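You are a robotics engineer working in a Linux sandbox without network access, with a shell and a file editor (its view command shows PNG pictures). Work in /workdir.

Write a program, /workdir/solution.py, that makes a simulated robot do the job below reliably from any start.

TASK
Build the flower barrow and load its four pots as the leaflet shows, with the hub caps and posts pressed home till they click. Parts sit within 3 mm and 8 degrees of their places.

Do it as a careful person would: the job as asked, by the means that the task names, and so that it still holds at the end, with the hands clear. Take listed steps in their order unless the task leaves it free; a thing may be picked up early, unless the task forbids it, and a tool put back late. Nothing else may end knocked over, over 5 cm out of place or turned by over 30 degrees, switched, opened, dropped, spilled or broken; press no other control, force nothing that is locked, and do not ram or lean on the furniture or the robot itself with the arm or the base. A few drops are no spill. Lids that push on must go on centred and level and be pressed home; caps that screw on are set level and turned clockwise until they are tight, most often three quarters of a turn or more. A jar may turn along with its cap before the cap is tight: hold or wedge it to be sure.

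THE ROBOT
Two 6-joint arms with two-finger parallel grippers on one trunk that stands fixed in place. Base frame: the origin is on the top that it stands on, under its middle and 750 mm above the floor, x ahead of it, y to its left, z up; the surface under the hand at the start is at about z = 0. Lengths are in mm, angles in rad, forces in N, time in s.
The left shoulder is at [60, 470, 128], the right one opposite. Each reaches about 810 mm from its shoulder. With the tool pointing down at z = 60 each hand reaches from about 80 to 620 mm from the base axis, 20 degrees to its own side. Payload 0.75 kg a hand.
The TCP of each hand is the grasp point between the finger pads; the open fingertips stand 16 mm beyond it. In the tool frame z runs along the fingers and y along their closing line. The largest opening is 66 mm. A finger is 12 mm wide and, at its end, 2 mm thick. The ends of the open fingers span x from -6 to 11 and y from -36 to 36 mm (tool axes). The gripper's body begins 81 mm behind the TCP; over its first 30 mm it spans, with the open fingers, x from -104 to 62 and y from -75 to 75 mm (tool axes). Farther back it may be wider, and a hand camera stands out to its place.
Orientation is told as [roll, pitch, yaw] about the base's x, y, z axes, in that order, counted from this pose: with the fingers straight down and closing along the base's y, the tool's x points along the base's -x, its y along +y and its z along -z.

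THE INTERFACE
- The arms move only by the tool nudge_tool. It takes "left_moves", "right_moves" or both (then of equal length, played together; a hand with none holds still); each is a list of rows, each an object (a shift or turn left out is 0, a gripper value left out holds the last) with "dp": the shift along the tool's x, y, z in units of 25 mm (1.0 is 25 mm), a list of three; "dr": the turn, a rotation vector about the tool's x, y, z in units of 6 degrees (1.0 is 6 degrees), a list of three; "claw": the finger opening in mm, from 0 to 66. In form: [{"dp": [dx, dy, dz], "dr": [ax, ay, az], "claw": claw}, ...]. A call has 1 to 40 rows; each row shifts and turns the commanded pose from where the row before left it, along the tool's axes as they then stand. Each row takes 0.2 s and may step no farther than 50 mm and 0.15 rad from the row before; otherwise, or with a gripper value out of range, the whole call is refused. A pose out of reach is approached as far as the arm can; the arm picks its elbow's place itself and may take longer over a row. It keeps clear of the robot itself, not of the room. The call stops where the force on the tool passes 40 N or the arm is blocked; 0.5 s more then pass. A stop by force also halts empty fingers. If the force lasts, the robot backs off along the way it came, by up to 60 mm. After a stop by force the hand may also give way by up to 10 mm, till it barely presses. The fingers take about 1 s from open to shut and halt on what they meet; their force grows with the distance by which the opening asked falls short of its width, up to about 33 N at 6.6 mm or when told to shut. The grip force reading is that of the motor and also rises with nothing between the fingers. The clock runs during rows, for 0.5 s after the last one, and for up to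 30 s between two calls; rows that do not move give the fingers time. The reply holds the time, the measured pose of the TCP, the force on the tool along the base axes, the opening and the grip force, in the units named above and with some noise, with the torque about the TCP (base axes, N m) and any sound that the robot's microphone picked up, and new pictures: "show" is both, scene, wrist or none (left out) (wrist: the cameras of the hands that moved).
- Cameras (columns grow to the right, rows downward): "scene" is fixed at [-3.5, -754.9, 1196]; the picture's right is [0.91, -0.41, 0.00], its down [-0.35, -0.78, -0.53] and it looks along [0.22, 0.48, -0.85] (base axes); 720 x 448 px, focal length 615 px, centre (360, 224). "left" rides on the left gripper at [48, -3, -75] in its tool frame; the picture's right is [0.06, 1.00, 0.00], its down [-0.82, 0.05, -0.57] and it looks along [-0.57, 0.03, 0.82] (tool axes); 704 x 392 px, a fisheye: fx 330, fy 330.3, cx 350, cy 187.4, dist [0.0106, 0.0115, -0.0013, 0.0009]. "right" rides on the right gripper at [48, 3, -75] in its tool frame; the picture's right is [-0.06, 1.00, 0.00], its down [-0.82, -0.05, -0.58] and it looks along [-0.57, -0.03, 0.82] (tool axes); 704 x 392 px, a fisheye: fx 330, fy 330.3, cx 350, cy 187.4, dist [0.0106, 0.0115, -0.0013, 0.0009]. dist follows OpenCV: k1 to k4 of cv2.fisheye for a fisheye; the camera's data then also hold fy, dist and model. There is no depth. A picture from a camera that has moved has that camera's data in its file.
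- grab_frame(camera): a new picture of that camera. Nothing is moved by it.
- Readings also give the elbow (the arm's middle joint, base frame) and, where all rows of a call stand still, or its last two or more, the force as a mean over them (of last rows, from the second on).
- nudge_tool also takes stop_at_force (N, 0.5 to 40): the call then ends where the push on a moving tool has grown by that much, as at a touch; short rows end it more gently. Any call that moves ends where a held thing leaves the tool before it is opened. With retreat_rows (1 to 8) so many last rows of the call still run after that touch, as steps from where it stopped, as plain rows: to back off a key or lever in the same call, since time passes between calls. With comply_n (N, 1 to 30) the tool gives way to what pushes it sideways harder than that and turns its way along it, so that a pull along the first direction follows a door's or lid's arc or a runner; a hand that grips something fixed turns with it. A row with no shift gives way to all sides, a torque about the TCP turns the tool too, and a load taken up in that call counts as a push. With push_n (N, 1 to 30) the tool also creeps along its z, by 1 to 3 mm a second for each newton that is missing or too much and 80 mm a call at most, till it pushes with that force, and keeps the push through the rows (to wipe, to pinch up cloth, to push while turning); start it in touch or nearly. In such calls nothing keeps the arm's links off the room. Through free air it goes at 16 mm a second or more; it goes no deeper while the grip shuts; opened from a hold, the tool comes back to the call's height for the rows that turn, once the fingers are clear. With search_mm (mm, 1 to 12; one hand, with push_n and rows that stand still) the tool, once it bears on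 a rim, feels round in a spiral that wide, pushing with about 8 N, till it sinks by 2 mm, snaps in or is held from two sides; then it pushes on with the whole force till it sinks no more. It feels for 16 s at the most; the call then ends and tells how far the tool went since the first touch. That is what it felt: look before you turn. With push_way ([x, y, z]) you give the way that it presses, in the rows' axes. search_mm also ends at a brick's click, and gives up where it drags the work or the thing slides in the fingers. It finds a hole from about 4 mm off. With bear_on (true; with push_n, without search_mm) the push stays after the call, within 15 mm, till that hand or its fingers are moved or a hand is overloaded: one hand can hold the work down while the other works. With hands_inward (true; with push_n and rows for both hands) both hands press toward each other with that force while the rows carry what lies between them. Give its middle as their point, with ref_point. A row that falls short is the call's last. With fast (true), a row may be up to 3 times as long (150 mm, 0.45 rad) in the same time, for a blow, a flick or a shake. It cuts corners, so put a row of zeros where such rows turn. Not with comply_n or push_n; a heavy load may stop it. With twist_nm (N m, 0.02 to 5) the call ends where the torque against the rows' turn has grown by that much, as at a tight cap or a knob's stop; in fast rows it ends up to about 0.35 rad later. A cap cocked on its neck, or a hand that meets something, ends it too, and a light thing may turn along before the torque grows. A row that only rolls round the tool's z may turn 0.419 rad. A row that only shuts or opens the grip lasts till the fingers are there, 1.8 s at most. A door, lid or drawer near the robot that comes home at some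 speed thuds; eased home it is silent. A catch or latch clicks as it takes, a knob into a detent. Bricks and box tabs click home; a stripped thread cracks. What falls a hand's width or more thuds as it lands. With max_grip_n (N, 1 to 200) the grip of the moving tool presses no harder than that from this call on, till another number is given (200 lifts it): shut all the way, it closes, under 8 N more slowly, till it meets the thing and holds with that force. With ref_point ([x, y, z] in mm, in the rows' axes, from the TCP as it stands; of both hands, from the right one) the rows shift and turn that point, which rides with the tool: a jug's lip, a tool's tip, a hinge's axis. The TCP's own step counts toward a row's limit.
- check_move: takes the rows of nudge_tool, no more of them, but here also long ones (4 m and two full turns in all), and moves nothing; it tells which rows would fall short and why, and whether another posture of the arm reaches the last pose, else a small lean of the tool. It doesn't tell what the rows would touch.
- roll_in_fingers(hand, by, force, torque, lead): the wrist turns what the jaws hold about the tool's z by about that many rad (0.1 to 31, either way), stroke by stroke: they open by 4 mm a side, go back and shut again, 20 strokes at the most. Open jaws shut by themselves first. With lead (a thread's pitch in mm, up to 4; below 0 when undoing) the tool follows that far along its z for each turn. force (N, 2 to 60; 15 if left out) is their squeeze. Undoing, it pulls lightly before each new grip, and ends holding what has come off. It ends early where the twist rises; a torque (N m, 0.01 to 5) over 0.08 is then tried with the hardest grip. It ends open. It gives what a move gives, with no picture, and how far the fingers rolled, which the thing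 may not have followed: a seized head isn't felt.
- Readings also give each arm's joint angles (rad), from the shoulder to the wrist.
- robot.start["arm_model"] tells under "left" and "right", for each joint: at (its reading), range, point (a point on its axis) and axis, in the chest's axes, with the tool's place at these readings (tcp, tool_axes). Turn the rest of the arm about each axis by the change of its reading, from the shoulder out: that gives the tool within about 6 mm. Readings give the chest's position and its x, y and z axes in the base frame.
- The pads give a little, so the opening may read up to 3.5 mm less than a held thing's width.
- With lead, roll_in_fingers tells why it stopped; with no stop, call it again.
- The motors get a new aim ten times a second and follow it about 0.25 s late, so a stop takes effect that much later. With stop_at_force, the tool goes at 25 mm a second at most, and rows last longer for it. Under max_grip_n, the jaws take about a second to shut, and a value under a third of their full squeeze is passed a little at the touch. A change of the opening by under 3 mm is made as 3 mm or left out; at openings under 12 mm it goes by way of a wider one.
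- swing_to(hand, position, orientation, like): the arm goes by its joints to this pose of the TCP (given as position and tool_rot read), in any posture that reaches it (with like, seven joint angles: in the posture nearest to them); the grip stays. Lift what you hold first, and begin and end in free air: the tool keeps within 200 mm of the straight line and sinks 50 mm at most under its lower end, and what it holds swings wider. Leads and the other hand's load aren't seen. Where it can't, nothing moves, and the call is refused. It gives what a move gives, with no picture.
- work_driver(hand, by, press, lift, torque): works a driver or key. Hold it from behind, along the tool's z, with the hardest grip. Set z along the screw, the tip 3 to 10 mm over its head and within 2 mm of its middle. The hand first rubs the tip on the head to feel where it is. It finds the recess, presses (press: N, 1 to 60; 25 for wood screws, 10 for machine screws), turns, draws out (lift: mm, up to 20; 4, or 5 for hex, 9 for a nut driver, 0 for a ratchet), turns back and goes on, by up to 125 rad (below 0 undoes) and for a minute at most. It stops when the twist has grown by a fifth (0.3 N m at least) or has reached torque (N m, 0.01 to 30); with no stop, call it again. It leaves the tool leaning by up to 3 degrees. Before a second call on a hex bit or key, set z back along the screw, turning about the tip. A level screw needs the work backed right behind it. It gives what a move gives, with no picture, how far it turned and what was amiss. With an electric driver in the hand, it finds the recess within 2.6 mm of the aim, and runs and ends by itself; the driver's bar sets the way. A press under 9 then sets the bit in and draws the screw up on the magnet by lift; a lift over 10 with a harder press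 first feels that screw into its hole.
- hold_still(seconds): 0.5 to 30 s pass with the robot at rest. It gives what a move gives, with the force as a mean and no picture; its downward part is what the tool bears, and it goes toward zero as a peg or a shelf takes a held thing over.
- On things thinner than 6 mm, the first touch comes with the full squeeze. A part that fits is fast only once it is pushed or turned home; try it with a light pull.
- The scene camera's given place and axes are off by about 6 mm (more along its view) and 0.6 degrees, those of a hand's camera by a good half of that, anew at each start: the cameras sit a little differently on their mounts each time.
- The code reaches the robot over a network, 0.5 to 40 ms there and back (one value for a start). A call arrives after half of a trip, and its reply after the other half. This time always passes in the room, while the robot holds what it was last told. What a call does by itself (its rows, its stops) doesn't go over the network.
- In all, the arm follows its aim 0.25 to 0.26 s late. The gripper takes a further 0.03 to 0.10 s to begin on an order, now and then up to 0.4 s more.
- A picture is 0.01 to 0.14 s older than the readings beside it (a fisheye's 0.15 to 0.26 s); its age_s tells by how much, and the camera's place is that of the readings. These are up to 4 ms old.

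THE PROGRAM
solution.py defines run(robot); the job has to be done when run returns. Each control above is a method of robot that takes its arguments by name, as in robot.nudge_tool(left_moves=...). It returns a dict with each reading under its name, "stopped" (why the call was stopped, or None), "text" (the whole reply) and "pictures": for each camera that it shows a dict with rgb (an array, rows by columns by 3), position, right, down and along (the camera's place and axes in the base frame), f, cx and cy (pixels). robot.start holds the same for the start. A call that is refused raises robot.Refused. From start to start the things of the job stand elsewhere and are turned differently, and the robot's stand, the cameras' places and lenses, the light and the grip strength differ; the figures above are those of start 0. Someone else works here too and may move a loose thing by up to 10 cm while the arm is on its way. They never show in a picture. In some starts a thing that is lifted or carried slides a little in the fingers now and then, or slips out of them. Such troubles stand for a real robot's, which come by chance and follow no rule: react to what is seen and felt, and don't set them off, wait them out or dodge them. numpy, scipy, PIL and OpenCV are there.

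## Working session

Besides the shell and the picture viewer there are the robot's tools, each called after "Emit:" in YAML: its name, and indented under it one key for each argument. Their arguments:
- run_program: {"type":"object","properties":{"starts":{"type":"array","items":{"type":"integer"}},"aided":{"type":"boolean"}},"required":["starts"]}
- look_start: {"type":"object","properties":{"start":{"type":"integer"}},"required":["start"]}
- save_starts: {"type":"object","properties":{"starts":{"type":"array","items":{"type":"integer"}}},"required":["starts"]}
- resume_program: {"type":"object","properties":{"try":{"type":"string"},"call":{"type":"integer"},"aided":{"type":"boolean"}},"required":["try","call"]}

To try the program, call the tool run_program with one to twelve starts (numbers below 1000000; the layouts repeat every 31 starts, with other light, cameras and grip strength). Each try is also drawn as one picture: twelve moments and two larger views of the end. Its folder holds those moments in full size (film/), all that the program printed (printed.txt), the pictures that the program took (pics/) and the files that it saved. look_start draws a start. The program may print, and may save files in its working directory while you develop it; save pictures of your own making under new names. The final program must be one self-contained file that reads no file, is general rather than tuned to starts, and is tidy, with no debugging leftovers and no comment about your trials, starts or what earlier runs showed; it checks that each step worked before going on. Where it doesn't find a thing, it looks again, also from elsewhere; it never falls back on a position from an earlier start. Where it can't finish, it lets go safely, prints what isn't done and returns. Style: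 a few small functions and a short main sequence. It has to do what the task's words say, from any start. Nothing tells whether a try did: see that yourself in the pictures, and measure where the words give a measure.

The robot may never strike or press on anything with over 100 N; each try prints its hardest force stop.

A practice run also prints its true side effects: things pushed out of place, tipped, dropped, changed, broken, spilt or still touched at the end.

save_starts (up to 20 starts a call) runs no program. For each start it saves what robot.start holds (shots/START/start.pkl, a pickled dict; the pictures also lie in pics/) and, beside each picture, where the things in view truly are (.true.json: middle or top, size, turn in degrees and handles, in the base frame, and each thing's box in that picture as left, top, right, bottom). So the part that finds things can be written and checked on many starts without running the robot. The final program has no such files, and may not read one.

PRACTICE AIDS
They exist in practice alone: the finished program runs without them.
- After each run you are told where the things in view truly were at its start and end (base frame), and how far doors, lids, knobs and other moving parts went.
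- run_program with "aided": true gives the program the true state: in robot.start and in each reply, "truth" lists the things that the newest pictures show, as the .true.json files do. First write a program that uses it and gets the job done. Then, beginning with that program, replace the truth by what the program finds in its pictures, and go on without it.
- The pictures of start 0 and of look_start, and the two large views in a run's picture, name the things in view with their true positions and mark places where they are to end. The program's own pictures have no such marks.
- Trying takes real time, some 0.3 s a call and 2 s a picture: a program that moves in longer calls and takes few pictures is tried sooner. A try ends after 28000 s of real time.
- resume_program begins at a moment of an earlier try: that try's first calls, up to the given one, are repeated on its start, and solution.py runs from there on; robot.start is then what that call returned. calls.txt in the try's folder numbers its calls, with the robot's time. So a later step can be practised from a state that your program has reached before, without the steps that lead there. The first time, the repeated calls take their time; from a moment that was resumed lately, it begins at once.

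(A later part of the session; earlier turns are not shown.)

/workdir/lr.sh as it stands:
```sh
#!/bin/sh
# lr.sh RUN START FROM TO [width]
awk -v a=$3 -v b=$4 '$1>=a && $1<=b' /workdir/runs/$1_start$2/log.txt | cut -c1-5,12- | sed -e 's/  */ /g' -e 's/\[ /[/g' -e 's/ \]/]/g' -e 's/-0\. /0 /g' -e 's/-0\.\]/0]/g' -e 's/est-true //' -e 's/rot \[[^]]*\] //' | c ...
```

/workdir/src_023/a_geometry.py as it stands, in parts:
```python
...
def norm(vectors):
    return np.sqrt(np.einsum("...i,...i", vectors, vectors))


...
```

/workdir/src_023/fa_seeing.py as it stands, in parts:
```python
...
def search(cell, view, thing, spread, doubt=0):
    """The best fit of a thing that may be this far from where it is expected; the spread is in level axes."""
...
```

```bash
cd /workdir; ./lr.sh 023 24 226 275 130 | grep -v -e LOOK -e "^ *[0-9]* move" -e claw -e relax | head -64; echo ....; ./lr.sh 023 24 360 396 130 | grep -v -e LOOK -e "^ *[0-9]* move" -e claw -e relax| head -40
```

```text
 226 sight_load cap 1 q 0.92 n 58 moved [-0.2 0 -0.3 -0.3 1.1 0.3] [[3. 0.2 0.7] yaw 29.6 tilt 31.0/31]
 226 survey body
 228 find body
 228 search body q 0.22 n 101 moved [0.7 -1.2 0.3 -0.5 0.3 -1.] [[0.9 12. -0.6] yaw -2.6 tilt 0.7/0]
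 228 detect body q 0.91 [240.3 -31.4 -1.7] on [[5.4 -0.2 -1.8] yaw -0.0 tilt 0.2/0]
 228 -> found [240.3 -31.4 -1.7] [[5.4 -0.2 -1.8] yaw -0.0 tilt 0.2/0]
 228 === JOB cap 1 real 658s cpu 22s
 228 do_job cap 1
 228 make_way cap 1
 228 carry cap 1
 228 hand_over cap 1
 228 make_room
 228 carry body
 228 take_hold right body [0. 3.5 64.5] 20
 230 search body q 0.83 n 386 moved [0.9 0.5 -0.6 -0.3 0.1 0.1] [[6.1 0.7 -0.6] yaw 0.1 tilt 0.4/0]
 239 set_down right body [230. 10. 0.]
 241 sight_load body q 0.88 n 236 moved [0.1 1.3 0.4 0.3 -0.1 0.] [[4.8 0.2 -0.1] yaw 0.1 tilt 0.2/0]
 243 withdraw right 29.1
 246 TROUBLE there is no way to fit the cap 1
 246 recover
 253 sight_load cap 1 q 0.91 n 58 moved [0 -0.1 0. -0.5 0.1 -0.1] [[3.6 0 1.3] yaw 29.3 tilt 32.3/32]
 253 survey body
 255 find body
 255 search body q 0.79 n 356 moved [-2.5 -1.5 -0.5 -0.1 0.5 -0.1] [[4.2 -1.6 -0.7] yaw -0.1 tilt 0.5/0]
 255 -> found [228.8 8.8 -0.5] [[4.2 -1.6 -0.7] yaw -0.1 tilt 0.5/0]
 255 === JOB cap 1 real 724s cpu 29s
 255 do_job cap 1
 255 make_way cap 1
 255 carry cap 1
 255 hand_over cap 1
 255 make_room
 255 TROUBLE there is no way to fit the cap 1
 255 recover
 261 sight_load cap 1 q 0.91 n 58 moved [0. 0 0. 0 0 0] [[3.3 0.1 0.7] yaw 29.0 tilt 32.5/32]
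 261 survey body
 263 find body
 263 search body q 0.93 n 413 moved [3.4 -0.9 0.4 -0.3 -0.2 -0.1] [[7.4 -0.6 -0.3] yaw -0.2 tilt 0.5/0]
 263 -> found [232.2 9.7 -0.2] [[7.4 -0.6 -0.3] yaw -0.2 tilt 0.5/0]
 263 === JOB cap 1 real 761s cpu 39s
 263 do_job cap 1
 263 make_way cap 1
 263 carry cap 1
 263 hand_over cap 1
 263 make_room
 263 TROUBLE there is no way to fit the cap 1
 263 recover
 269 sight_load cap 1 q 0.84 n 53 moved [0. 0 -0.1 -0.2 0.1 -0.1] [[3.3 0.2 1.3] yaw 28.8 tilt 33.0/32]
 269 survey body
 271 find body
 271 search body q 0.88 n 423 moved [-2.8 1.6 -0.1 0.3 0.2 0.1] [[4.3 -0.8 -0.4] yaw -0.1 tilt 0.5/0]
 271 -> found [229. 9.6 -0.3] [[4.3 -0.8 -0.4] yaw -0.1 tilt 0.5/0]
 271 === JOB cap 1 real 797s cpu 47s
 271 do_job cap 1
 271 make_way cap 1
 271 carry cap 1
 272 set_down left cap 1 [420. 260. 9.]
 274 sight_load cap 1 q 0.86 n 55 moved [0.1 0.1 0.4 0.2 -0.2 0.1] [[5.4 2.5 1.4] yaw -0.2 tilt 90.1/89]
....
 366 sight_load cap 2 q 0.78 n 57 moved [0.4 -0.3 0 -15.1 -0.3 0.] [[10.3 0.2 -1.5] yaw -24.7 tilt 42.1/42]
 366 survey body
 368 find body
 368 search body q 0.18 n 91 moved [6. 6.4 0 0.2 0.1 1.9] [[27.2 7.2 0.2] yaw 2.9 tilt 0.9/0]
 368 detect body q 0.91 [206.9 17.7 0.3] on [[5.7 0.3 0.2] yaw 0.2 tilt 0.3/0]
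 368 -> found [206.9 17.7 0.3] [[5.7 0.3 0.2] yaw 0.2 tilt 0.3/0]
 368 === JOB cap 2 real 1064s cpu 53s
 368 do_job cap 2
 368 make_way cap 2
 368 carry cap 2
 368 hand_over cap 2
 368 make_room
 368 carry body
 368 take_hold left body [0. -3.5 64.5] 20
 370 search body q 0.83 n 399 moved [0.1 0.4 0. 0.1 0.1 0] [[5.6 0.6 0.] yaw 0.2 tilt 0.1/0]
 379 set_down left body [230. 10. 0.]
 381 sight_load body q 0.73 n 218 moved [0.1 -0.2 0.5 -0.1 0.1 -0.1] [[5.7 0.5 -0.1] yaw 0.1 tilt 0.6/1]
 384 withdraw left 29.3
 387 TROUBLE there is no way to fit the cap 2
 387 recover
 394 sight_load cap 2 q 0.86 n 64 moved [0. 0 0. -0.3 0.2 -0.1] [[10. 0.3 -2.1] yaw -24.7 tilt 41.3/42]
 394 survey body
 396 find body
 396 search body q 0.91 n 444 moved [0.1 1.3 0.7 -0.3 -0.2 0.2] [[6. 1.7 0.8] yaw 0.2 tilt 0.4/0]
 396 -> found [229.9 11.1 0.7] [[6. 1.7 0.8] yaw 0.2 tilt 0.4/0]
 396 === JOB cap 2 real 1127s cpu 59s
 396 do_job cap 2
 396 make_way cap 2
 396 carry cap 2
 396 hand_over cap 2
 396 make_room
 396 TROUBLE there is no way to fit the cap 2
 396 recover
```

```bash
cd /workdir; cat > dev/t22.py <<'E'
import re,sys,glob,numpy as np
for f in sorted(glob.glob('/workdir/runs/0[12][0-9]_start*/log.txt')):
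    run=f.split('/')[-2]
    if run[:3] not in ('022','023'): continue
    job=None; out=[]; ph=False; want=False
    for l in open(f):
        l=re.sub(' +',' ',l)
        m=re.search(r'=== JOB (\w+ ?\w*) real',l)
        if m: job=m.group(1); ph=False
        if not job or not job.startswith(('cap','post')): continue
        if '-> peck True' in l: out.append('|'+job[0]); ph=True
        if ph and 'PUSH' in l:
            m=re.search(r'PUSH . (\d+) moved \[(.*?)\].*F \[(.*?)\]',l); want=True
            out.append('F%.0f'%(np.linalg.norm([float(x) for x in m.group(3).split()])))
        if want and 'sight_load' in l:
            v=[float(x) for x in re.search(r'moved \[(.*?)\]',l).group(1).split()]; out.append('s%.1f r%.0f'%(v[2],np.hypot(v[3],v[4]))); want=False
        if 'heard: snap' in l: out.append('!')
        if '-> push_home' in l: ph=False
    print(run[:3]+run[9:],' '.join(out)[:230])
E
python dev/t22.py
```

```text
0221 |c ! F20 s3.0 r3 |c ! F21 s3.2 r2 |p ! F17 s4.1 r1 |p ! F18 s0.4 r3
02213 |c ! F20 s2.9 r2 |c ! F21 s1.2 r5 ! |p F18 s1.7 r0 |p ! F19 s0.8 r3
02215 |c ! F21 s4.2 r12 |c F22 s2.1 r1 F26 s0.2 r0 F32 s-0.0 r0 !
02217 |c ! F22 s4.1 r1 |c ! F24 s1.5 r2 |p ! F17 s0.4 r1 |p ! F20 s0.4 r2
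02218 |c ! F23 s2.8 r5 |c ! F20 s5.1 r3 |p F14 s5.6 r4 ! F20 s8.1 r2 ! |p F12 s-4.5 r2 ! F27 s3.9 r0
0222 |c ! F22 s0.7 r1 |c ! F19 s3.5 r2 |p ! F21 s0.1 r3 |p ! F19 s1.7 r1
02220 |c ! F20 s2.0 r9 |c ! F18 s2.8 r0 |p F16 s0.2 r1 ! F18 s-1.1 r0 |p F15 s0.2 r2 ! F15 s1.3 r13
02222 |c ! F22 s3.9 r6 |c ! F23 s4.1 r4 |p F13 s1.5 r2 ! F26 s1.3 r1 |p F14 s0.9 r2 ! F20 s3.7 r0
02223 |c F18 s1.2 r4 F24 s0.0 r1 F29 s0.0 r0 ! |c ! F21 s1.1 r2 |p ! F16 s4.7 r1 |p ! F17 s0.3 r3
0225 |c ! F22 s3.0 r8 |c ! F24 s4.5 r0 |p ! F18 s1.2 r2 |p ! F17 s0.4 r2
0227 |c ! F22 s0.2 r1 |c ! F22 s0.5 r2 |p ! F20 s-0.1 r1 |p ! F19 s0.1 r1
0229 |c ! F21 s3.6 r9 |c ! F22 s2.4 r3 |p ! F19 s3.2 r1 |p ! F18 s0.5 r0
0231 |c ! F19 s3.6 r3 |c ! F21 s3.1 r1 ! |p F16 s-0.3 r1 |p ! F18 s0.7 r2
02313 |c ! F21 s2.4 r4 |c ! F21 s1.8 r1 |p ! F19 s0.5 r1 |p ! F18 s0.4 r3
02315 |c F20 s5.1 r24 F25 s0.2 r1 F30 s0.0 r0 |c ! F23 s3.3 r1 |p F15 s-0.8 r2 ! F18 s0.1 r0 |p F14 s-0.5 r2 ! F27 s9.7 r1
02317 |c ! F21 s3.6 r2 |c ! F24 s1.6 r1 |p ! F20 s0.1 r1 |p ! F19 s0.4 r3
02318 |c ! F20 s4.3 r3 |c ! F20 s4.6 r2 |p F15 s2.3 r7 ! F25 s3.4 r4 |p F13 s-0.1 r2 ! F25 s-0.3 r0
0232 |c ! F20 s1.4 r1 |c ! F20 s1.8 r1 |p ! F20 s0.3 r2 |p ! F19 s1.0 r1
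02322 |c F20 s1.5 r2 F27 s0.1 r0 ! F21 s0.0 r0 |c ! F23 s3.2 r1 |p F13 s-1.3 r2 ! F24 s-0.6 r1 ! |p F14 s-0.0 r3 ! F18 s2.0 r1
02323 |c ! F23 s4.6 r3 |c ! F23 s4.1 r2 |p ! F18 s-0.9 r1 |p ! F17 s-0.7 r3
02324 |c F21 s0.5 r1 F23 s-0.2 r2 F19 s0.0 r0 |c ! F19 s3.6 r9 |c F21 s5.6 r1 F19 s0.3 r0 F21 s-0.0 r0 |p F14 s1.2 r1 ! F25 s0.9 r0 |p F14 s-0.0 r3 ! F26 s4.7 r1
0235 |c ! F22 s4.4 r7 |c ! F21 s3.3 r1 |p ! F17 s7.8 r2 |p ! F19 s-0.5 r3
0237 |c ! F20 s0.1 r1 |c ! F22 s1.5 r2 |p ! F20 s0.3 r3 |p ! F20 s0.0 r1
0239 |c ! F20 s2.0 r9 |c ! F23 s4.1 r3 |p ! F20 s0.3 r2 |p ! F18 s0.4 r1
```

```bash
cd /workdir; grep -n "LOOK" runs/023_start15/log.txt | awk '$2>=199 && $2<=290' | sed 's/  */ /g' | cut -d' ' -f2,5 | tr '\n' ' '; cat sheet.py | head -30
```

```text
199 #46 203 #47 210 #48 216 #49 227 #50 229 #51 232 #52 240 #53 248 #54 255 #55 259 #56 264 #57 270 #58 278 #59 284 #60 288 #61 290 #62 import sys,cv2,numpy as np,glob
d=glob.glob('/workdir/runs/'+sys.argv[1]+'*')[0] if '_' not in sys.argv[1] else '/workdir/runs/'+sys.argv[1].replace('_','_start')
args=[a for a in sys.argv[2:] if ':' not in a]; crop=[a for a in sys.argv[2:] if ':' in a]
ims=[cv2.imread(d+'/o/%03d.jpg'%int(a)) for a in args]
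if crop: x0,y0,x1,y1=map(int,crop[0].split(':')); ims=[i[2*y0:2*y1,2*x0:2*x1] for i in ims]
for i,a in zip(ims,args): cv2.putText(i,a,(8,i.shape[0]-10),0,1.0,(255,255,255),2)
c=1 if len(ims)==1 else 2 if len(ims)<=4 or not crop else 3
while len(ims)%c: ims.append(ims[0]*0)
o=np.vstack([np.hstack(ims[i:i+c]) for i in range(0,len(ims),c)]); s=min(1,1500/o.shape[1])
cv2.imwrite('/workdir/v/a.png',cv2.resize(o,None,fx=s,fy=s,interpolation=cv2.INTER_AREA))
```

```bash
cd /workdir; python sheet.py 023_15 47 48 56 57 60 61 230:130:470:330
```

```text
(no output)
```

View /workdir/v/a.png

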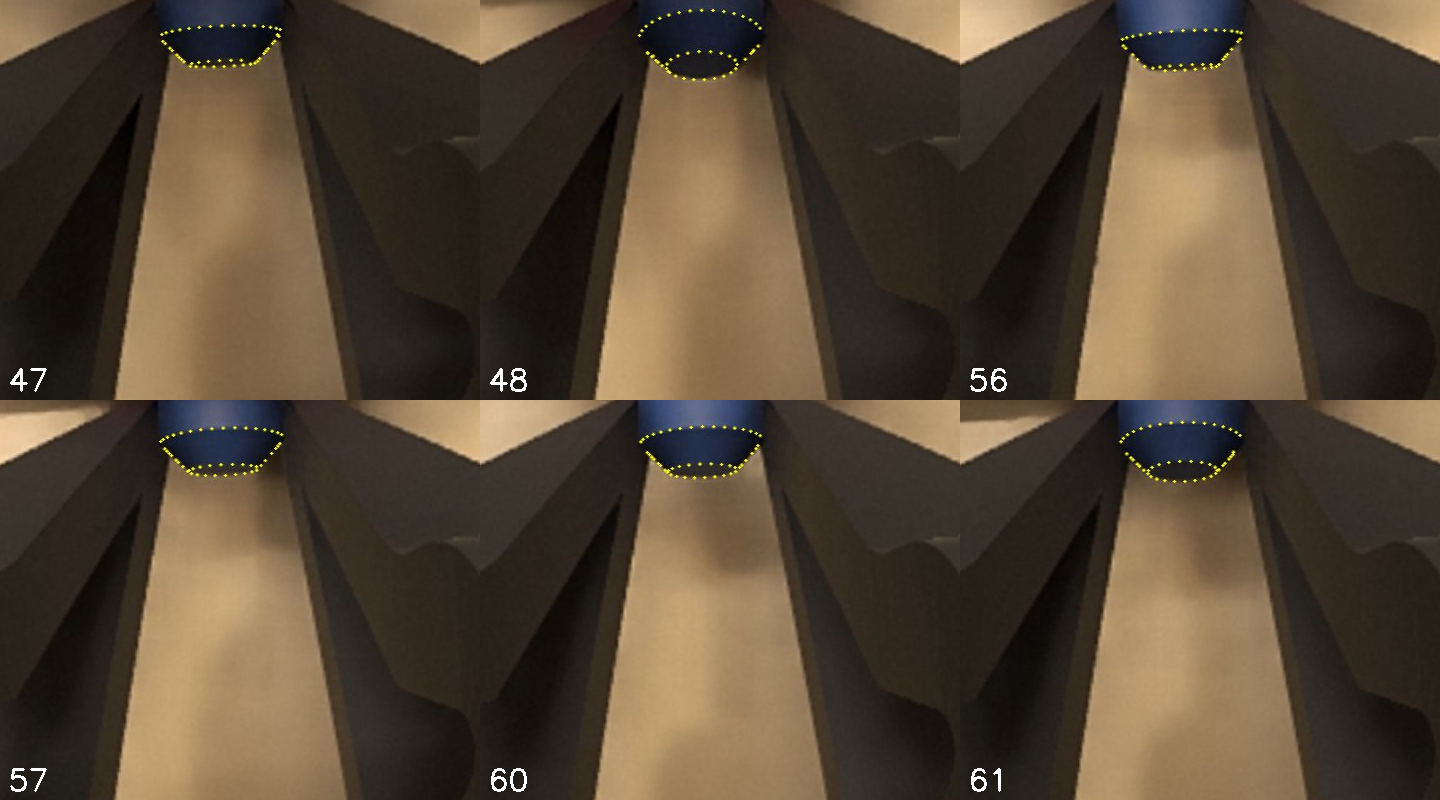

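```bash
cd /workdir; python sheet.py 023_15 47 48 56 57 60 61 250:10:450:175
```

```text
(no output)
```

View /workdir/v/a.png

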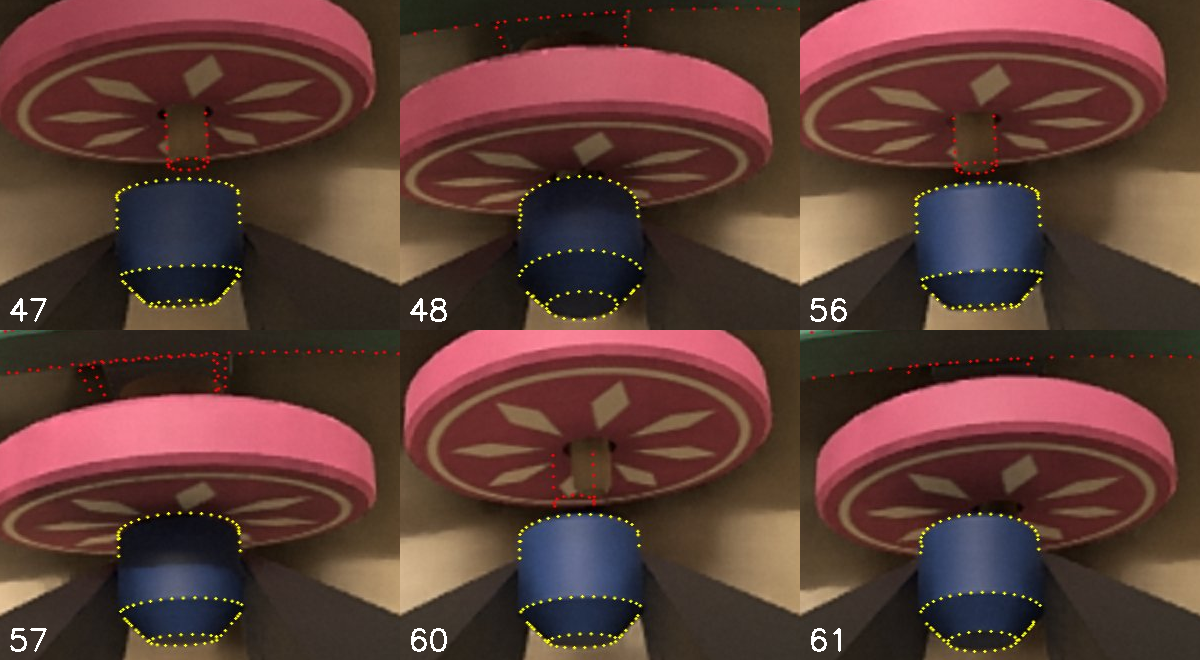

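```bash
cd /workdir; cp -r src src_023b; cat dev/ed.py; cat dev/dry.py | head -60; cat src/c_vision.py | sed -n 60,144p
```

```text
def P(f): return f if f.startswith('/') else '/workdir/'+f if '.' in f else '/workdir/src/'+f+'.py'
def sub(f,a,b,n=1):
    f=P(f); s=open(f).read(); assert a in s,(f,a); open(f,'w').write(s.replace(a,b,n))
def between(f,a,b,new):
    f=P(f); s=open(f).read(); i=s.index(a); j=s.index(b,i+1) if b else len(s); open(f,'w').write(s[:i]+new+s[j:])
import os; os.environ['OMP_NUM_THREADS']='1'; os.environ['OPENBLAS_NUM_THREADS']='1'
import sys,time,pickle,numpy as np,traceback
import barrow as B, world, pk
class R: pass
def follow(s,path,**k):
    s.raw=path[-1].copy(); s.calls+=1; s.rows+=len(path)
def set_claw(s,w,**k): s.claw=w; s.width=w or s.expect
B.Arm.follow=follow; B.Arm.set_claw=set_claw; B.Arm.look=lambda s:s.view; B.Arm.calls=0; B.Arm.rows=0; B.Arm.expect=0; B.Arm.relax=lambda s:None
B.Arm.push=lambda *a,**k:None
class F: good=True; quality=1; hidden=False
for n in ('sight','sight_load'): setattr(B,n,lambda *a,**k:F)
class G:
    good=True
    def __init__(s,cell,view,t,*a): s.pose=t.pose
B.search=G; B.sight_rail=lambda *a:True
B.Fitting.clicked=True
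def peck(s):
    for out in (11,7.5,4.5,-s.kind.depth): s.arm.slide(s.tool(s.kind.depth+out))
    return True
B.Fitting.peck=peck
_p=B.take_hold
def pick(cell,arm,part,hold,width):
    arm.expect=width; out.append(arm.name[0].upper()+':'+part.name.replace(' ','')); _p(cell,arm,part,hold,width); arm.expect=0
B.take_hold=pick
_s=B.set_down
def sd(cell,arm,t,spot): out.append('->(%d,%d,%d)'%(*spot[:2,3],np.degrees(B.heading(spot)))); _s(cell,arm,t,spot)
B.set_down=sd
_st=B.steady
def st(cell,arm,hold,f): p=B.apply(hold,B.PINCH); out.append('[%d,%d/%d]'%(round(p[0]),round(p[1]),round(np.degrees(np.arccos(-hold[2,2]))))); _st(cell,arm,hold,f)
_fit=B.Fitting.let_go
def lg(s):
    if s.job.steady_at:
        w=lambda a:B.apply(a.pose,(0,0,-200))[1]; out.append('[dy %d]'%(w(s.cell.left)-w(s.cell.right)))
    _fit(s)
B.Fitting.let_go=lg
B.steady=st
def setup(s):
    r=R(); r.start=pickle.load(open(f'/workdir/shots/{s}/start.pkl','rb')); cell=B.Cell(r); world.populate(cell,s)
    for a in cell.arms: a.view=B.View(r.start['pictures'][a.name],np.eye(4),B.Shape()); cell.park(a)
    return cell
out=[]
def short(out): return ' '.join(o for i,o in enumerate(out) if o[0]=='-' or o[0]=='[' and o[1:3]!='10' or (i+1<len(out) and out[i+1][0]=='-') or o[0]=='L' and o[2:5] not in('whe','rai','pos','sig') or o[0]=='R' and o[2:5] in('whe','rai','pos','sig') or i==len(out)-1)
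if __name__=='__main__':
  for s in ([int(a) for a in sys.argv[1:]] or range(31)):
    out=[]; t=time.time(); t1=0
    try:
        cell=setup(s); B.make_room(cell,B.JOBS); B.match_caps(cell); t1=time.time()-t
        for j in B.JOBS: B.do_job(cell,j)
        B.press_posts(cell)
        res='OK'
    except B.Trouble as e: res='FAIL '+str(e)+' @'+'>'.join(f.name for f in traceback.extract_tb(e.__traceback__)[1:])
    print(s,'%.0f/%.0fs'%(t1,time.time()-t),res,short(out),flush=True)
            angle = angle * radius / self.bend(angle)
        return np.concatenate([flat / radius * np.sin(angle), np.cos(angle)], -1) @ self.pose[:3, :3].T

    def shows(self, pixels, margin=4):
        inside = (pixels > margin) & (pixels < np.array(self.rgb.shape[1::-1]) - margin)
        return inside.all(-1) & (norm(pixels - self.centre) < 339 - margin)


class Edges:
    """The edge points of a shape that a view should show, and the colours on either side of them."""

    def __init__(self, view, shape, pose, cover):
        self.view, eye = view, apply(inverse(pose), view.pose[:3, 3])
        points, tangents = shape.outline(eye)
        pixels, depth = view.project(apply(pose, points)), norm(points - eye)
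        along = view.project(apply(pose, points + tangents / 2)) - pixels
        keep = np.flatnonzero(view.shows(pixels) & (norm(along) * depth / view.focal[0] > 0.12))
        rays = unit(points[keep] - eye)
        keep = keep[(shape.cast(eye, rays, -0.25)[0] > depth[keep] - 0.5)
                    & (cover.cast(view.pose[:3, 3], rays @ pose[:3, :3].T, 0.8)[0] > depth[keep] - 1.5)]
        patches = np.c_[pixels[keep] // 3, (np.arctan2(*along[keep].T) + 0.5) % pi // 0.8]
        keep = keep[np.unique(patches, axis=0, return_index=True)[1]]
        self.points, self.along = points[keep], unit(along[keep])
        self.across = self.along[:, ::-1] * [1, -1]
        beside = [shape.cast(eye, view.rays(pixels[keep] + k * self.across) @ pose[:3, :3])[1] for k in (-1.8, 1.8, -3.8, 3.8)]
        self.sides = np.where(np.equal(beside[:2], beside[2:]), beside[:2], PLAIN)

    def pixels(self, pose):
        return self.view.project(apply(pose, self.points))

    def match(self, pose, reach):
        """Where the picture has an edge within reach of each point, and how well that suits."""
        steps, pixels = np.arange(-reach - 3, reach + 4.0), self.pixels(pose)
        lines = pixels[:, None] + steps[:, None] * self.across[:, None]
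        profile = sum(sample(self.view.rgb, lines + k * self.along[:, None]) for k in (-1.2, 0, 1.2)) / 3
        rise = norm(profile[:, 2:] - profile[:, :-2])
        inner, light = rise[:, 2:-2], (profile[:, 2:-4] + profile[:, 4:-2]).mean(2) / 2
        score = np.tanh(inner / (light + 25) / 0.3) * ((inner >= rise[:, 1:-3]) & (inner > rise[:, 3:-1]) & (inner > 5))
        for colour in set(self.sides.flat) - set(range(GREEN)):
            tint, sides = sample(self.view.tints[colour], lines) / 255, (np.s_[:-6], np.s_[6:])
            shaded = np.maximum(tint, sample(self.view.tints[DARK], lines) / 350) if colour == BLUE else tint
            for i in (0, 1):
                mine = self.sides[i] == colour
                score[mine] *= shaded[mine, sides[i]] * (1 - 0.85 * tint[mine, sides[1 - i]] * (self.sides[1 - i][mine, None] == 0))
        best, rows = (score * np.exp(-0.5 * (steps[3:-3] / (0.6 * reach + 0.5)) ** 2)).argmax(1), np.arange(len(score))
        a, b, c = (rise[rows, best + k] for k in (1, 2, 3))
        offset = steps[best + 3] + np.clip((a - c) / 2 / np.minimum(a - 2 * b + c, -1e-3), -0.6, 0.6)
        return pixels + offset[:, None] * self.across, score[rows, best] * (score[rows, best] > 0.08)


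class Fit:
    """A shape's pose, fitted to a view's edges from a guess with a given spread (mm and degrees, in these axes)."""

    def __init__(self, view, shape, guess, spread, cover, reaches, axes=np.eye(4)):
        guess, axes = rigid(guess), rigid(axes)
        self.pose, self.quality, self.count, self.good, self.hidden = guess, 0.0, 0, False, True
        prior = np.diag(1 / (np.array(spread) * ([1] * 3 + [pi / 180] * 3)) ** 2)

        def moved(six):
            return self.pose @ axes @ twist(six) @ inverse(axes)

        for stage, reach in enumerate(reaches):
            if stage % 2 == 0:
                edges = Edges(view, shape, self.pose, cover)
            if len(edges.points) < 8:
                return
            found, weights = edges.match(self.pose, reach)

            def misfit(pose):
                return ((edges.pixels(pose) - found) * edges.across).sum(1)

            errors, sizes = misfit(self.pose), [0.05] * 3 + [5e-4] * 3
            slopes = np.column_stack([(misfit(moved(d)) - errors) / d.sum() for d in np.diag(sizes)])
            for narrowing in (2, 3.5, 5, 6.5):
                scale = max(0.5, reach / narrowing)
                trust = weights / (1 + (errors / scale) ** 2) ** 1.5
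                trust /= max(0.6, scale) ** 2 * max(1, trust.sum() / 60)
                pull = slopes.T @ (trust * errors) + prior @ untwist(inverse(guess @ axes) @ self.pose @ axes)
                self.pose = moved(-np.linalg.solve(slopes.T @ (slopes * trust[:, None]) + prior, pull))
                errors = misfit(self.pose)
        matched = (abs(errors) < 1) & (weights > 0)
        self.quality, self.count = matched.mean(), matched.sum()
        self.good, self.hidden = self.quality >= 0.5 and self.count >= 14, len(matched) < 24
```

```bash
cd /workdir; cat dev/t21.py; cat dev/looks.py; cd dev; timeout 500 python t21.py 2>&1 | cut -c1-170 | head -50
```

```text
import looks,wrap,numpy as np,sys,pickle
from barrow import *
from multiprocessing import Pool
def one(e):
    s,n,job,st=e; cell,arm,view,d=looks.load('023',s,n,job); b=cell['body']; p=cell['awning']
    ta=[x for x in d['truth'] if 'striped' in x['name']]; tb=[x for x in d['truth'] if 'barrow body' in x['name']]
    if not ta or not tb or ta[0]['centre'][2]!=160 or p.parent is arm: return
    if p.parent is b: p.put(p.pose,None)
    b.local=level(b.local); out='%2s %3d eye %s'%(s,n,apply(inverse(b.pose),view.pose[:3,3]).round()); E=[]
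    fb=search(cell,view,b,LOOSE,16)
    for spread in (WATCHED,(4,4,3,0.2,0.2,0.3)):
        fp=search(cell,view,p,spread,8)
        off=apply(inverse(fb.pose@shift(z=148.1))@fp.pose,p.kind.pegs)-p.kind.pegs
        out+=' | q %.2f %.2f %s %s'%(fp.quality,fb.quality,*off); E.append(off)
    return out+' btilt %.1f'%np.degrees(np.arccos(fb.pose[2,2])),E,e
L=[e for e in looks.index('023') if e[2]=='awning' and ('watch' in e[3] or 'home' in e[3])]
with Pool(2) as p: R=[r for r in p.map(one,L) if r]
seen=set()
for r in R:
    if r[2][0] not in seen or 'home' in r[2][3]: print(r[0]); seen.add(r[2][0])
print(np.sqrt((np.array([r[1] for r in R])**2).mean((0,2))))
pickle.dump([r[2] for r in R],open('/tmp/seated.pkl','wb'))
"""index of the saved looks of a run: (start, n, job index, context stack, arm)"""
import os; os.environ['OMP_NUM_THREADS']='1'; os.environ['OPENBLAS_NUM_THREADS']='1'
import glob,re,pk,barrow as B
def index(run):
    out=[]
    for d in sorted(glob.glob(f'/workdir/runs/{run}_start*')):
        s=d.split('start')[-1]; job=None; stack={}
        for l in open(d+'/log.txt'):
            m=re.match(r' *\d+ +[\d.]+ ( *)(.*)',l)
            if not m: continue
            depth,txt=len(m[1])//2,m[2]
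            if txt.startswith('=== JOB'): job=txt[8:].split(' real')[0]
            elif txt.startswith('LOOK'): out.append((s,int(txt.split()[1][1:]),job,[stack.get(k,'') for k in range(depth)]))
            elif txt: stack[depth]=txt.split()[0]
    return out
def load(run,s,n,job):
    cell,arm,view,d=pk.load(pk.path(run,s,n)); names=[j.name for j in B.JOBS]
    cell.done=B.JOBS[:names.index(job)] if job else []
    return cell,arm,view,d
 1 124 eye [-127.  185.  435.] | q 0.93 0.63 [ 0.3 -0.3 -0.5] [ 0.3 -1.  -0.8] | q 0.93 0.63 [ 0.3 -0.5 -0.7] [ 0.3 -1.  -0.8] btilt 0.1
 1 125 eye [-128.  184.  435.] | q 0.92 0.61 [-0.1 -0.1  0.1] [-0.1 -1.1 -1.3] | q 0.92 0.61 [-0.2 -0.3  0. ] [-0.2 -0.9 -0.9] btilt 0.4
 1 126 eye [ 21. -94. 335.] | q 0.81 0.63 [ 0.3 -0.6  0.2] [ 0.3 -0.2  0.1] | q 0.81 0.63 [ 0.2 -0.6  0.4] [ 0.2 -0.1 -0.1] btilt 0.2
13 127 eye [ 29. 250. 396.] | q 0.64 0.58 [ 0.2 -1.2  0.6] [ 0.2 -1.7  0.9] | q 0.64 0.58 [ 0.3 -1.4  0.4] [ 0.3 -1.6  1. ] btilt 0.1
13 130 eye [ 29. 251. 396.] | q 0.74 0.59 [ 0.5 -0.8  0.5] [ 0.5 -0.9  1. ] | q 0.73 0.59 [ 0.5 -0.9  0.3] [ 0.5 -0.9  1. ] btilt 0.3
15 197 eye [ -41. -221.  375.] | q 0.83 0.66 [0.7 1.  2.2] [0.7 0.6 0.1] | q 0.83 0.66 [0.7 1.1 2.1] [0.7 0.4 0.3] btilt 0.2
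15 202 eye [ -42. -219.  374.] | q 0.86 0.65 [-0.5 -0.3  1.9] [-0.5 -0.4  0.1] | q 0.86 0.65 [-0.5 -0.2  1.8] [-0.5 -0.5  0.3] btilt 0.2
17 118 eye [-92. 228. 417.] | q 0.88 0.67 [-0.5 -0.3  0.8] [-0.5 -1.3 -0.8] | q 0.89 0.67 [-0.5 -0.4  0.8] [-0.5 -1.2 -0.7] btilt 0.2
17 119 eye [-93. 227. 417.] | q 0.86 0.67 [-0.7 -0.4  0.7] [-0.6 -1.6 -1.2] | q 0.86 0.67 [-0.7 -0.6  0.6] [-0.7 -1.5 -1. ] btilt 0.2
18 159 eye [ -10. -303.  367.] | q 0.83 0.74 [0.  1.1 0.4] [0.  1.8 0.1] | q 0.83 0.74 [-0.1  1.   0.7] [-0.1  2.  -0.1] btilt 0.1
18 160 eye [ -10. -303.  367.] | q 0.86 0.74 [-0.4  0.8  0.7] [-0.4  2.1 -0.3] | q 0.86 0.74 [-0.5  0.7  0.9] [-0.5  2.2 -0.5] btilt 0.2
 2 120 eye [  63. -217.  427.] | q 0.81 0.60 [0.1 0.3 1.5] [0.1 0.9 1.1] | q 0.81 0.60 [0.1 0.1 1.8] [0.1 0.9 0.9] btilt 0.3
 2 123 eye [  63. -216.  427.] | q 0.76 0.58 [0.2 0.  1.6] [0.2 0.8 0.7] | q 0.76 0.58 [ 0.2 -0.   1.8] [0.2 0.8 0.6] btilt 0.2
22 128 eye [-81. 245. 385.] | q 0.76 0.67 [-0.6  0.9  0.5] [-0.6 -2.2  0.5] | q 0.77 0.67 [-0.6  0.7  0.3] [-0.6 -1.5  1.2] btilt 0.1
22 129 eye [-83. 244. 385.] | q 0.79 0.64 [-0.8  0.8  0.7] [-0.8 -0.7  0.7] | q 0.80 0.64 [-0.8  0.8  0.5] [-0.8 -0.3  1.2] btilt 0.2
24 158 eye [ 66. 256. 419.] | q 0.80 0.68 [ 0.1 -0.6 -0.2] [0.1 0.1 0.3] | q 0.80 0.68 [ 0.1 -0.5 -0.1] [0.1 0.1 0.3] btilt 0.0
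24 159 eye [ 66. 255. 419.] | q 0.80 0.68 [ 0.1 -1.  -0.3] [ 0.1 -0.1  0.4] | q 0.79 0.68 [ 0.1 -1.  -0.3] [ 0.1 -0.1  0.4] btilt 0.1
 5 134 eye [-13. 211. 425.] | q 0.82 0.71 [ 0.  -2.7  0.4] [ 0. -2.  1.] | q 0.82 0.71 [ 0.  -2.6  0.5] [ 0.  -2.1  1. ] btilt 0.3
 5 135 eye [-13. 210. 425.] | q 0.82 0.69 [-0.1 -0.8  0.2] [-0.1 -0.7  0.5] | q 0.82 0.69 [-0.1 -0.9  0.2] [-0.1 -0.5  1.1] btilt 0.3
 7 117 eye [ -29. -245.  391.] | q 0.70 0.69 [-0.6  0.2  0.7] [-0.6  1.7 -0.3] | q 0.70 0.69 [-0.5  0.3  0.6] [-0.5  1.5 -0.1] btilt 0.4
 7 118 eye [ -30. -245.  390.] | q 0.71 0.72 [-0.2  0.5  0.4] [-0.2  1.2  0. ] | q 0.70 0.72 [-0.2  0.7  0.4] [-0.2  1.2  0.2] btilt 0.3
 9 167 eye [ 113. -226.  414.] | q 0.86 0.70 [-0.1  1.   0.1] [-0.   1.2  1.2] | q 0.85 0.70 [0.  0.6 0.6] [0.  1.2 1.2] btilt 0.3
 9 168 eye [ 113. -226.  413.] | q 0.86 0.71 [ 0.4  0.9 -0.2] [0.4 0.4 0.4] | q 0.86 0.71 [0.4 0.6 0.2] [0.4 0.4 0.3] btilt 0.1
[[0.4 1.  0.8]
 [0.4 1.  0.9]]
```

```bash
cd /workdir; grep -n "def awning_shape" -A22 src/b_shapes.py; grep -n "def post_shape" -A10 src/b_shapes.py;  sed -n 1,98p src/b_shapes.py | grep -n "def " ; python sheet.py 023_18 159 200:60:520:300
```

```text
172:def awning_shape():
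173-    s = Shape(3)
174-    s.box((-122, 122), (-12, 12), (11, 23), WHITE)
175-    for k in SIDES:
176-        slope = [(0, y * k, z) for y, z in ((12, 22.2), (29.5, 12.3), (29.5, 9.3), (12, 19.2))]
177-        s.prism(slope - 122 * X, 244 * X, WHITE)
178-        s.box((-122, 122), sorted((27.5 * k, 29.5 * k)), (0, 11.2), edges=False)
179-        s.line((-122, 29.5 * k, 0), (122, 29.5 * k, 0))
180-        s.ring((108 * k, 0, 23), Z, 2.6)
181-        s.line((-10.3, 2.3 * k, 23), (10.3, 2.3 * k, 23), 1.5)
182-        s.line((10.3 * k, -2.3, 23), (10.3 * k, 2.3, 23), 1.5)
183-        for x in np.arange(-3, 4) * 32.55 - 8.15:
184-            s.prism(slope + x * X + 0.05 * Z, 16.3 * X, PINK, edges=False)
185-            s.line(slope[0] + x * X, slope[1] + x * X)
186-            s.line(slope[0] + (x + 16.3) * X, slope[1] + (x + 16.3) * X)
187-    return s
188-
189-
190-def sign_shape():
191-    s = Shape(2)
192-    s.box((-35, 35), (-2, 2), (0, 24), GREEN)
193-    s.box((-10, 10), (-2, 2), (-9, 0), GREEN)
194-    return s
164:def post_shape():
165-    s = Shape(2.5)
166-    s.tube(0 * Z, 105 * Z, 6, TAN)
167-    s.tube(105 * Z, 116 * Z, 2.4, rims=(0, 0))
168-    s.tube(-8 * Z, 0 * Z, 3, rims=(0, 0))
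169-    return s
170-
171-
172-def awning_shape():
173-    s = Shape(3)
174-    s.box((-122, 122), (-12, 12), (11, 23), WHITE)
11:    def __init__(self, step=3.0):
16:    def edge(self, points, tangents):
20:    def dots(self, a, b, step=None):
25:    def line(self, a, b, step=None):
28:    def path(self, corners):
32:    def ring(self, centre, axis, radius):
36:    def solid(self, corners, colour=PLAIN):
43:    def prism(self, face, depth, colour=PLAIN, edges=True):
51:    def box(self, xs, ys, zs, colour=PLAIN, edges=True):
55:    def tube(self, a, b, radii, colour=PLAIN, rims=(1, 1), sides=True):
63:    def include(self, other, pose=np.eye(4), edges=False):
73:    def outline(self, eye):
85:    def cast(self, eye, rays, grow=0.0):
```

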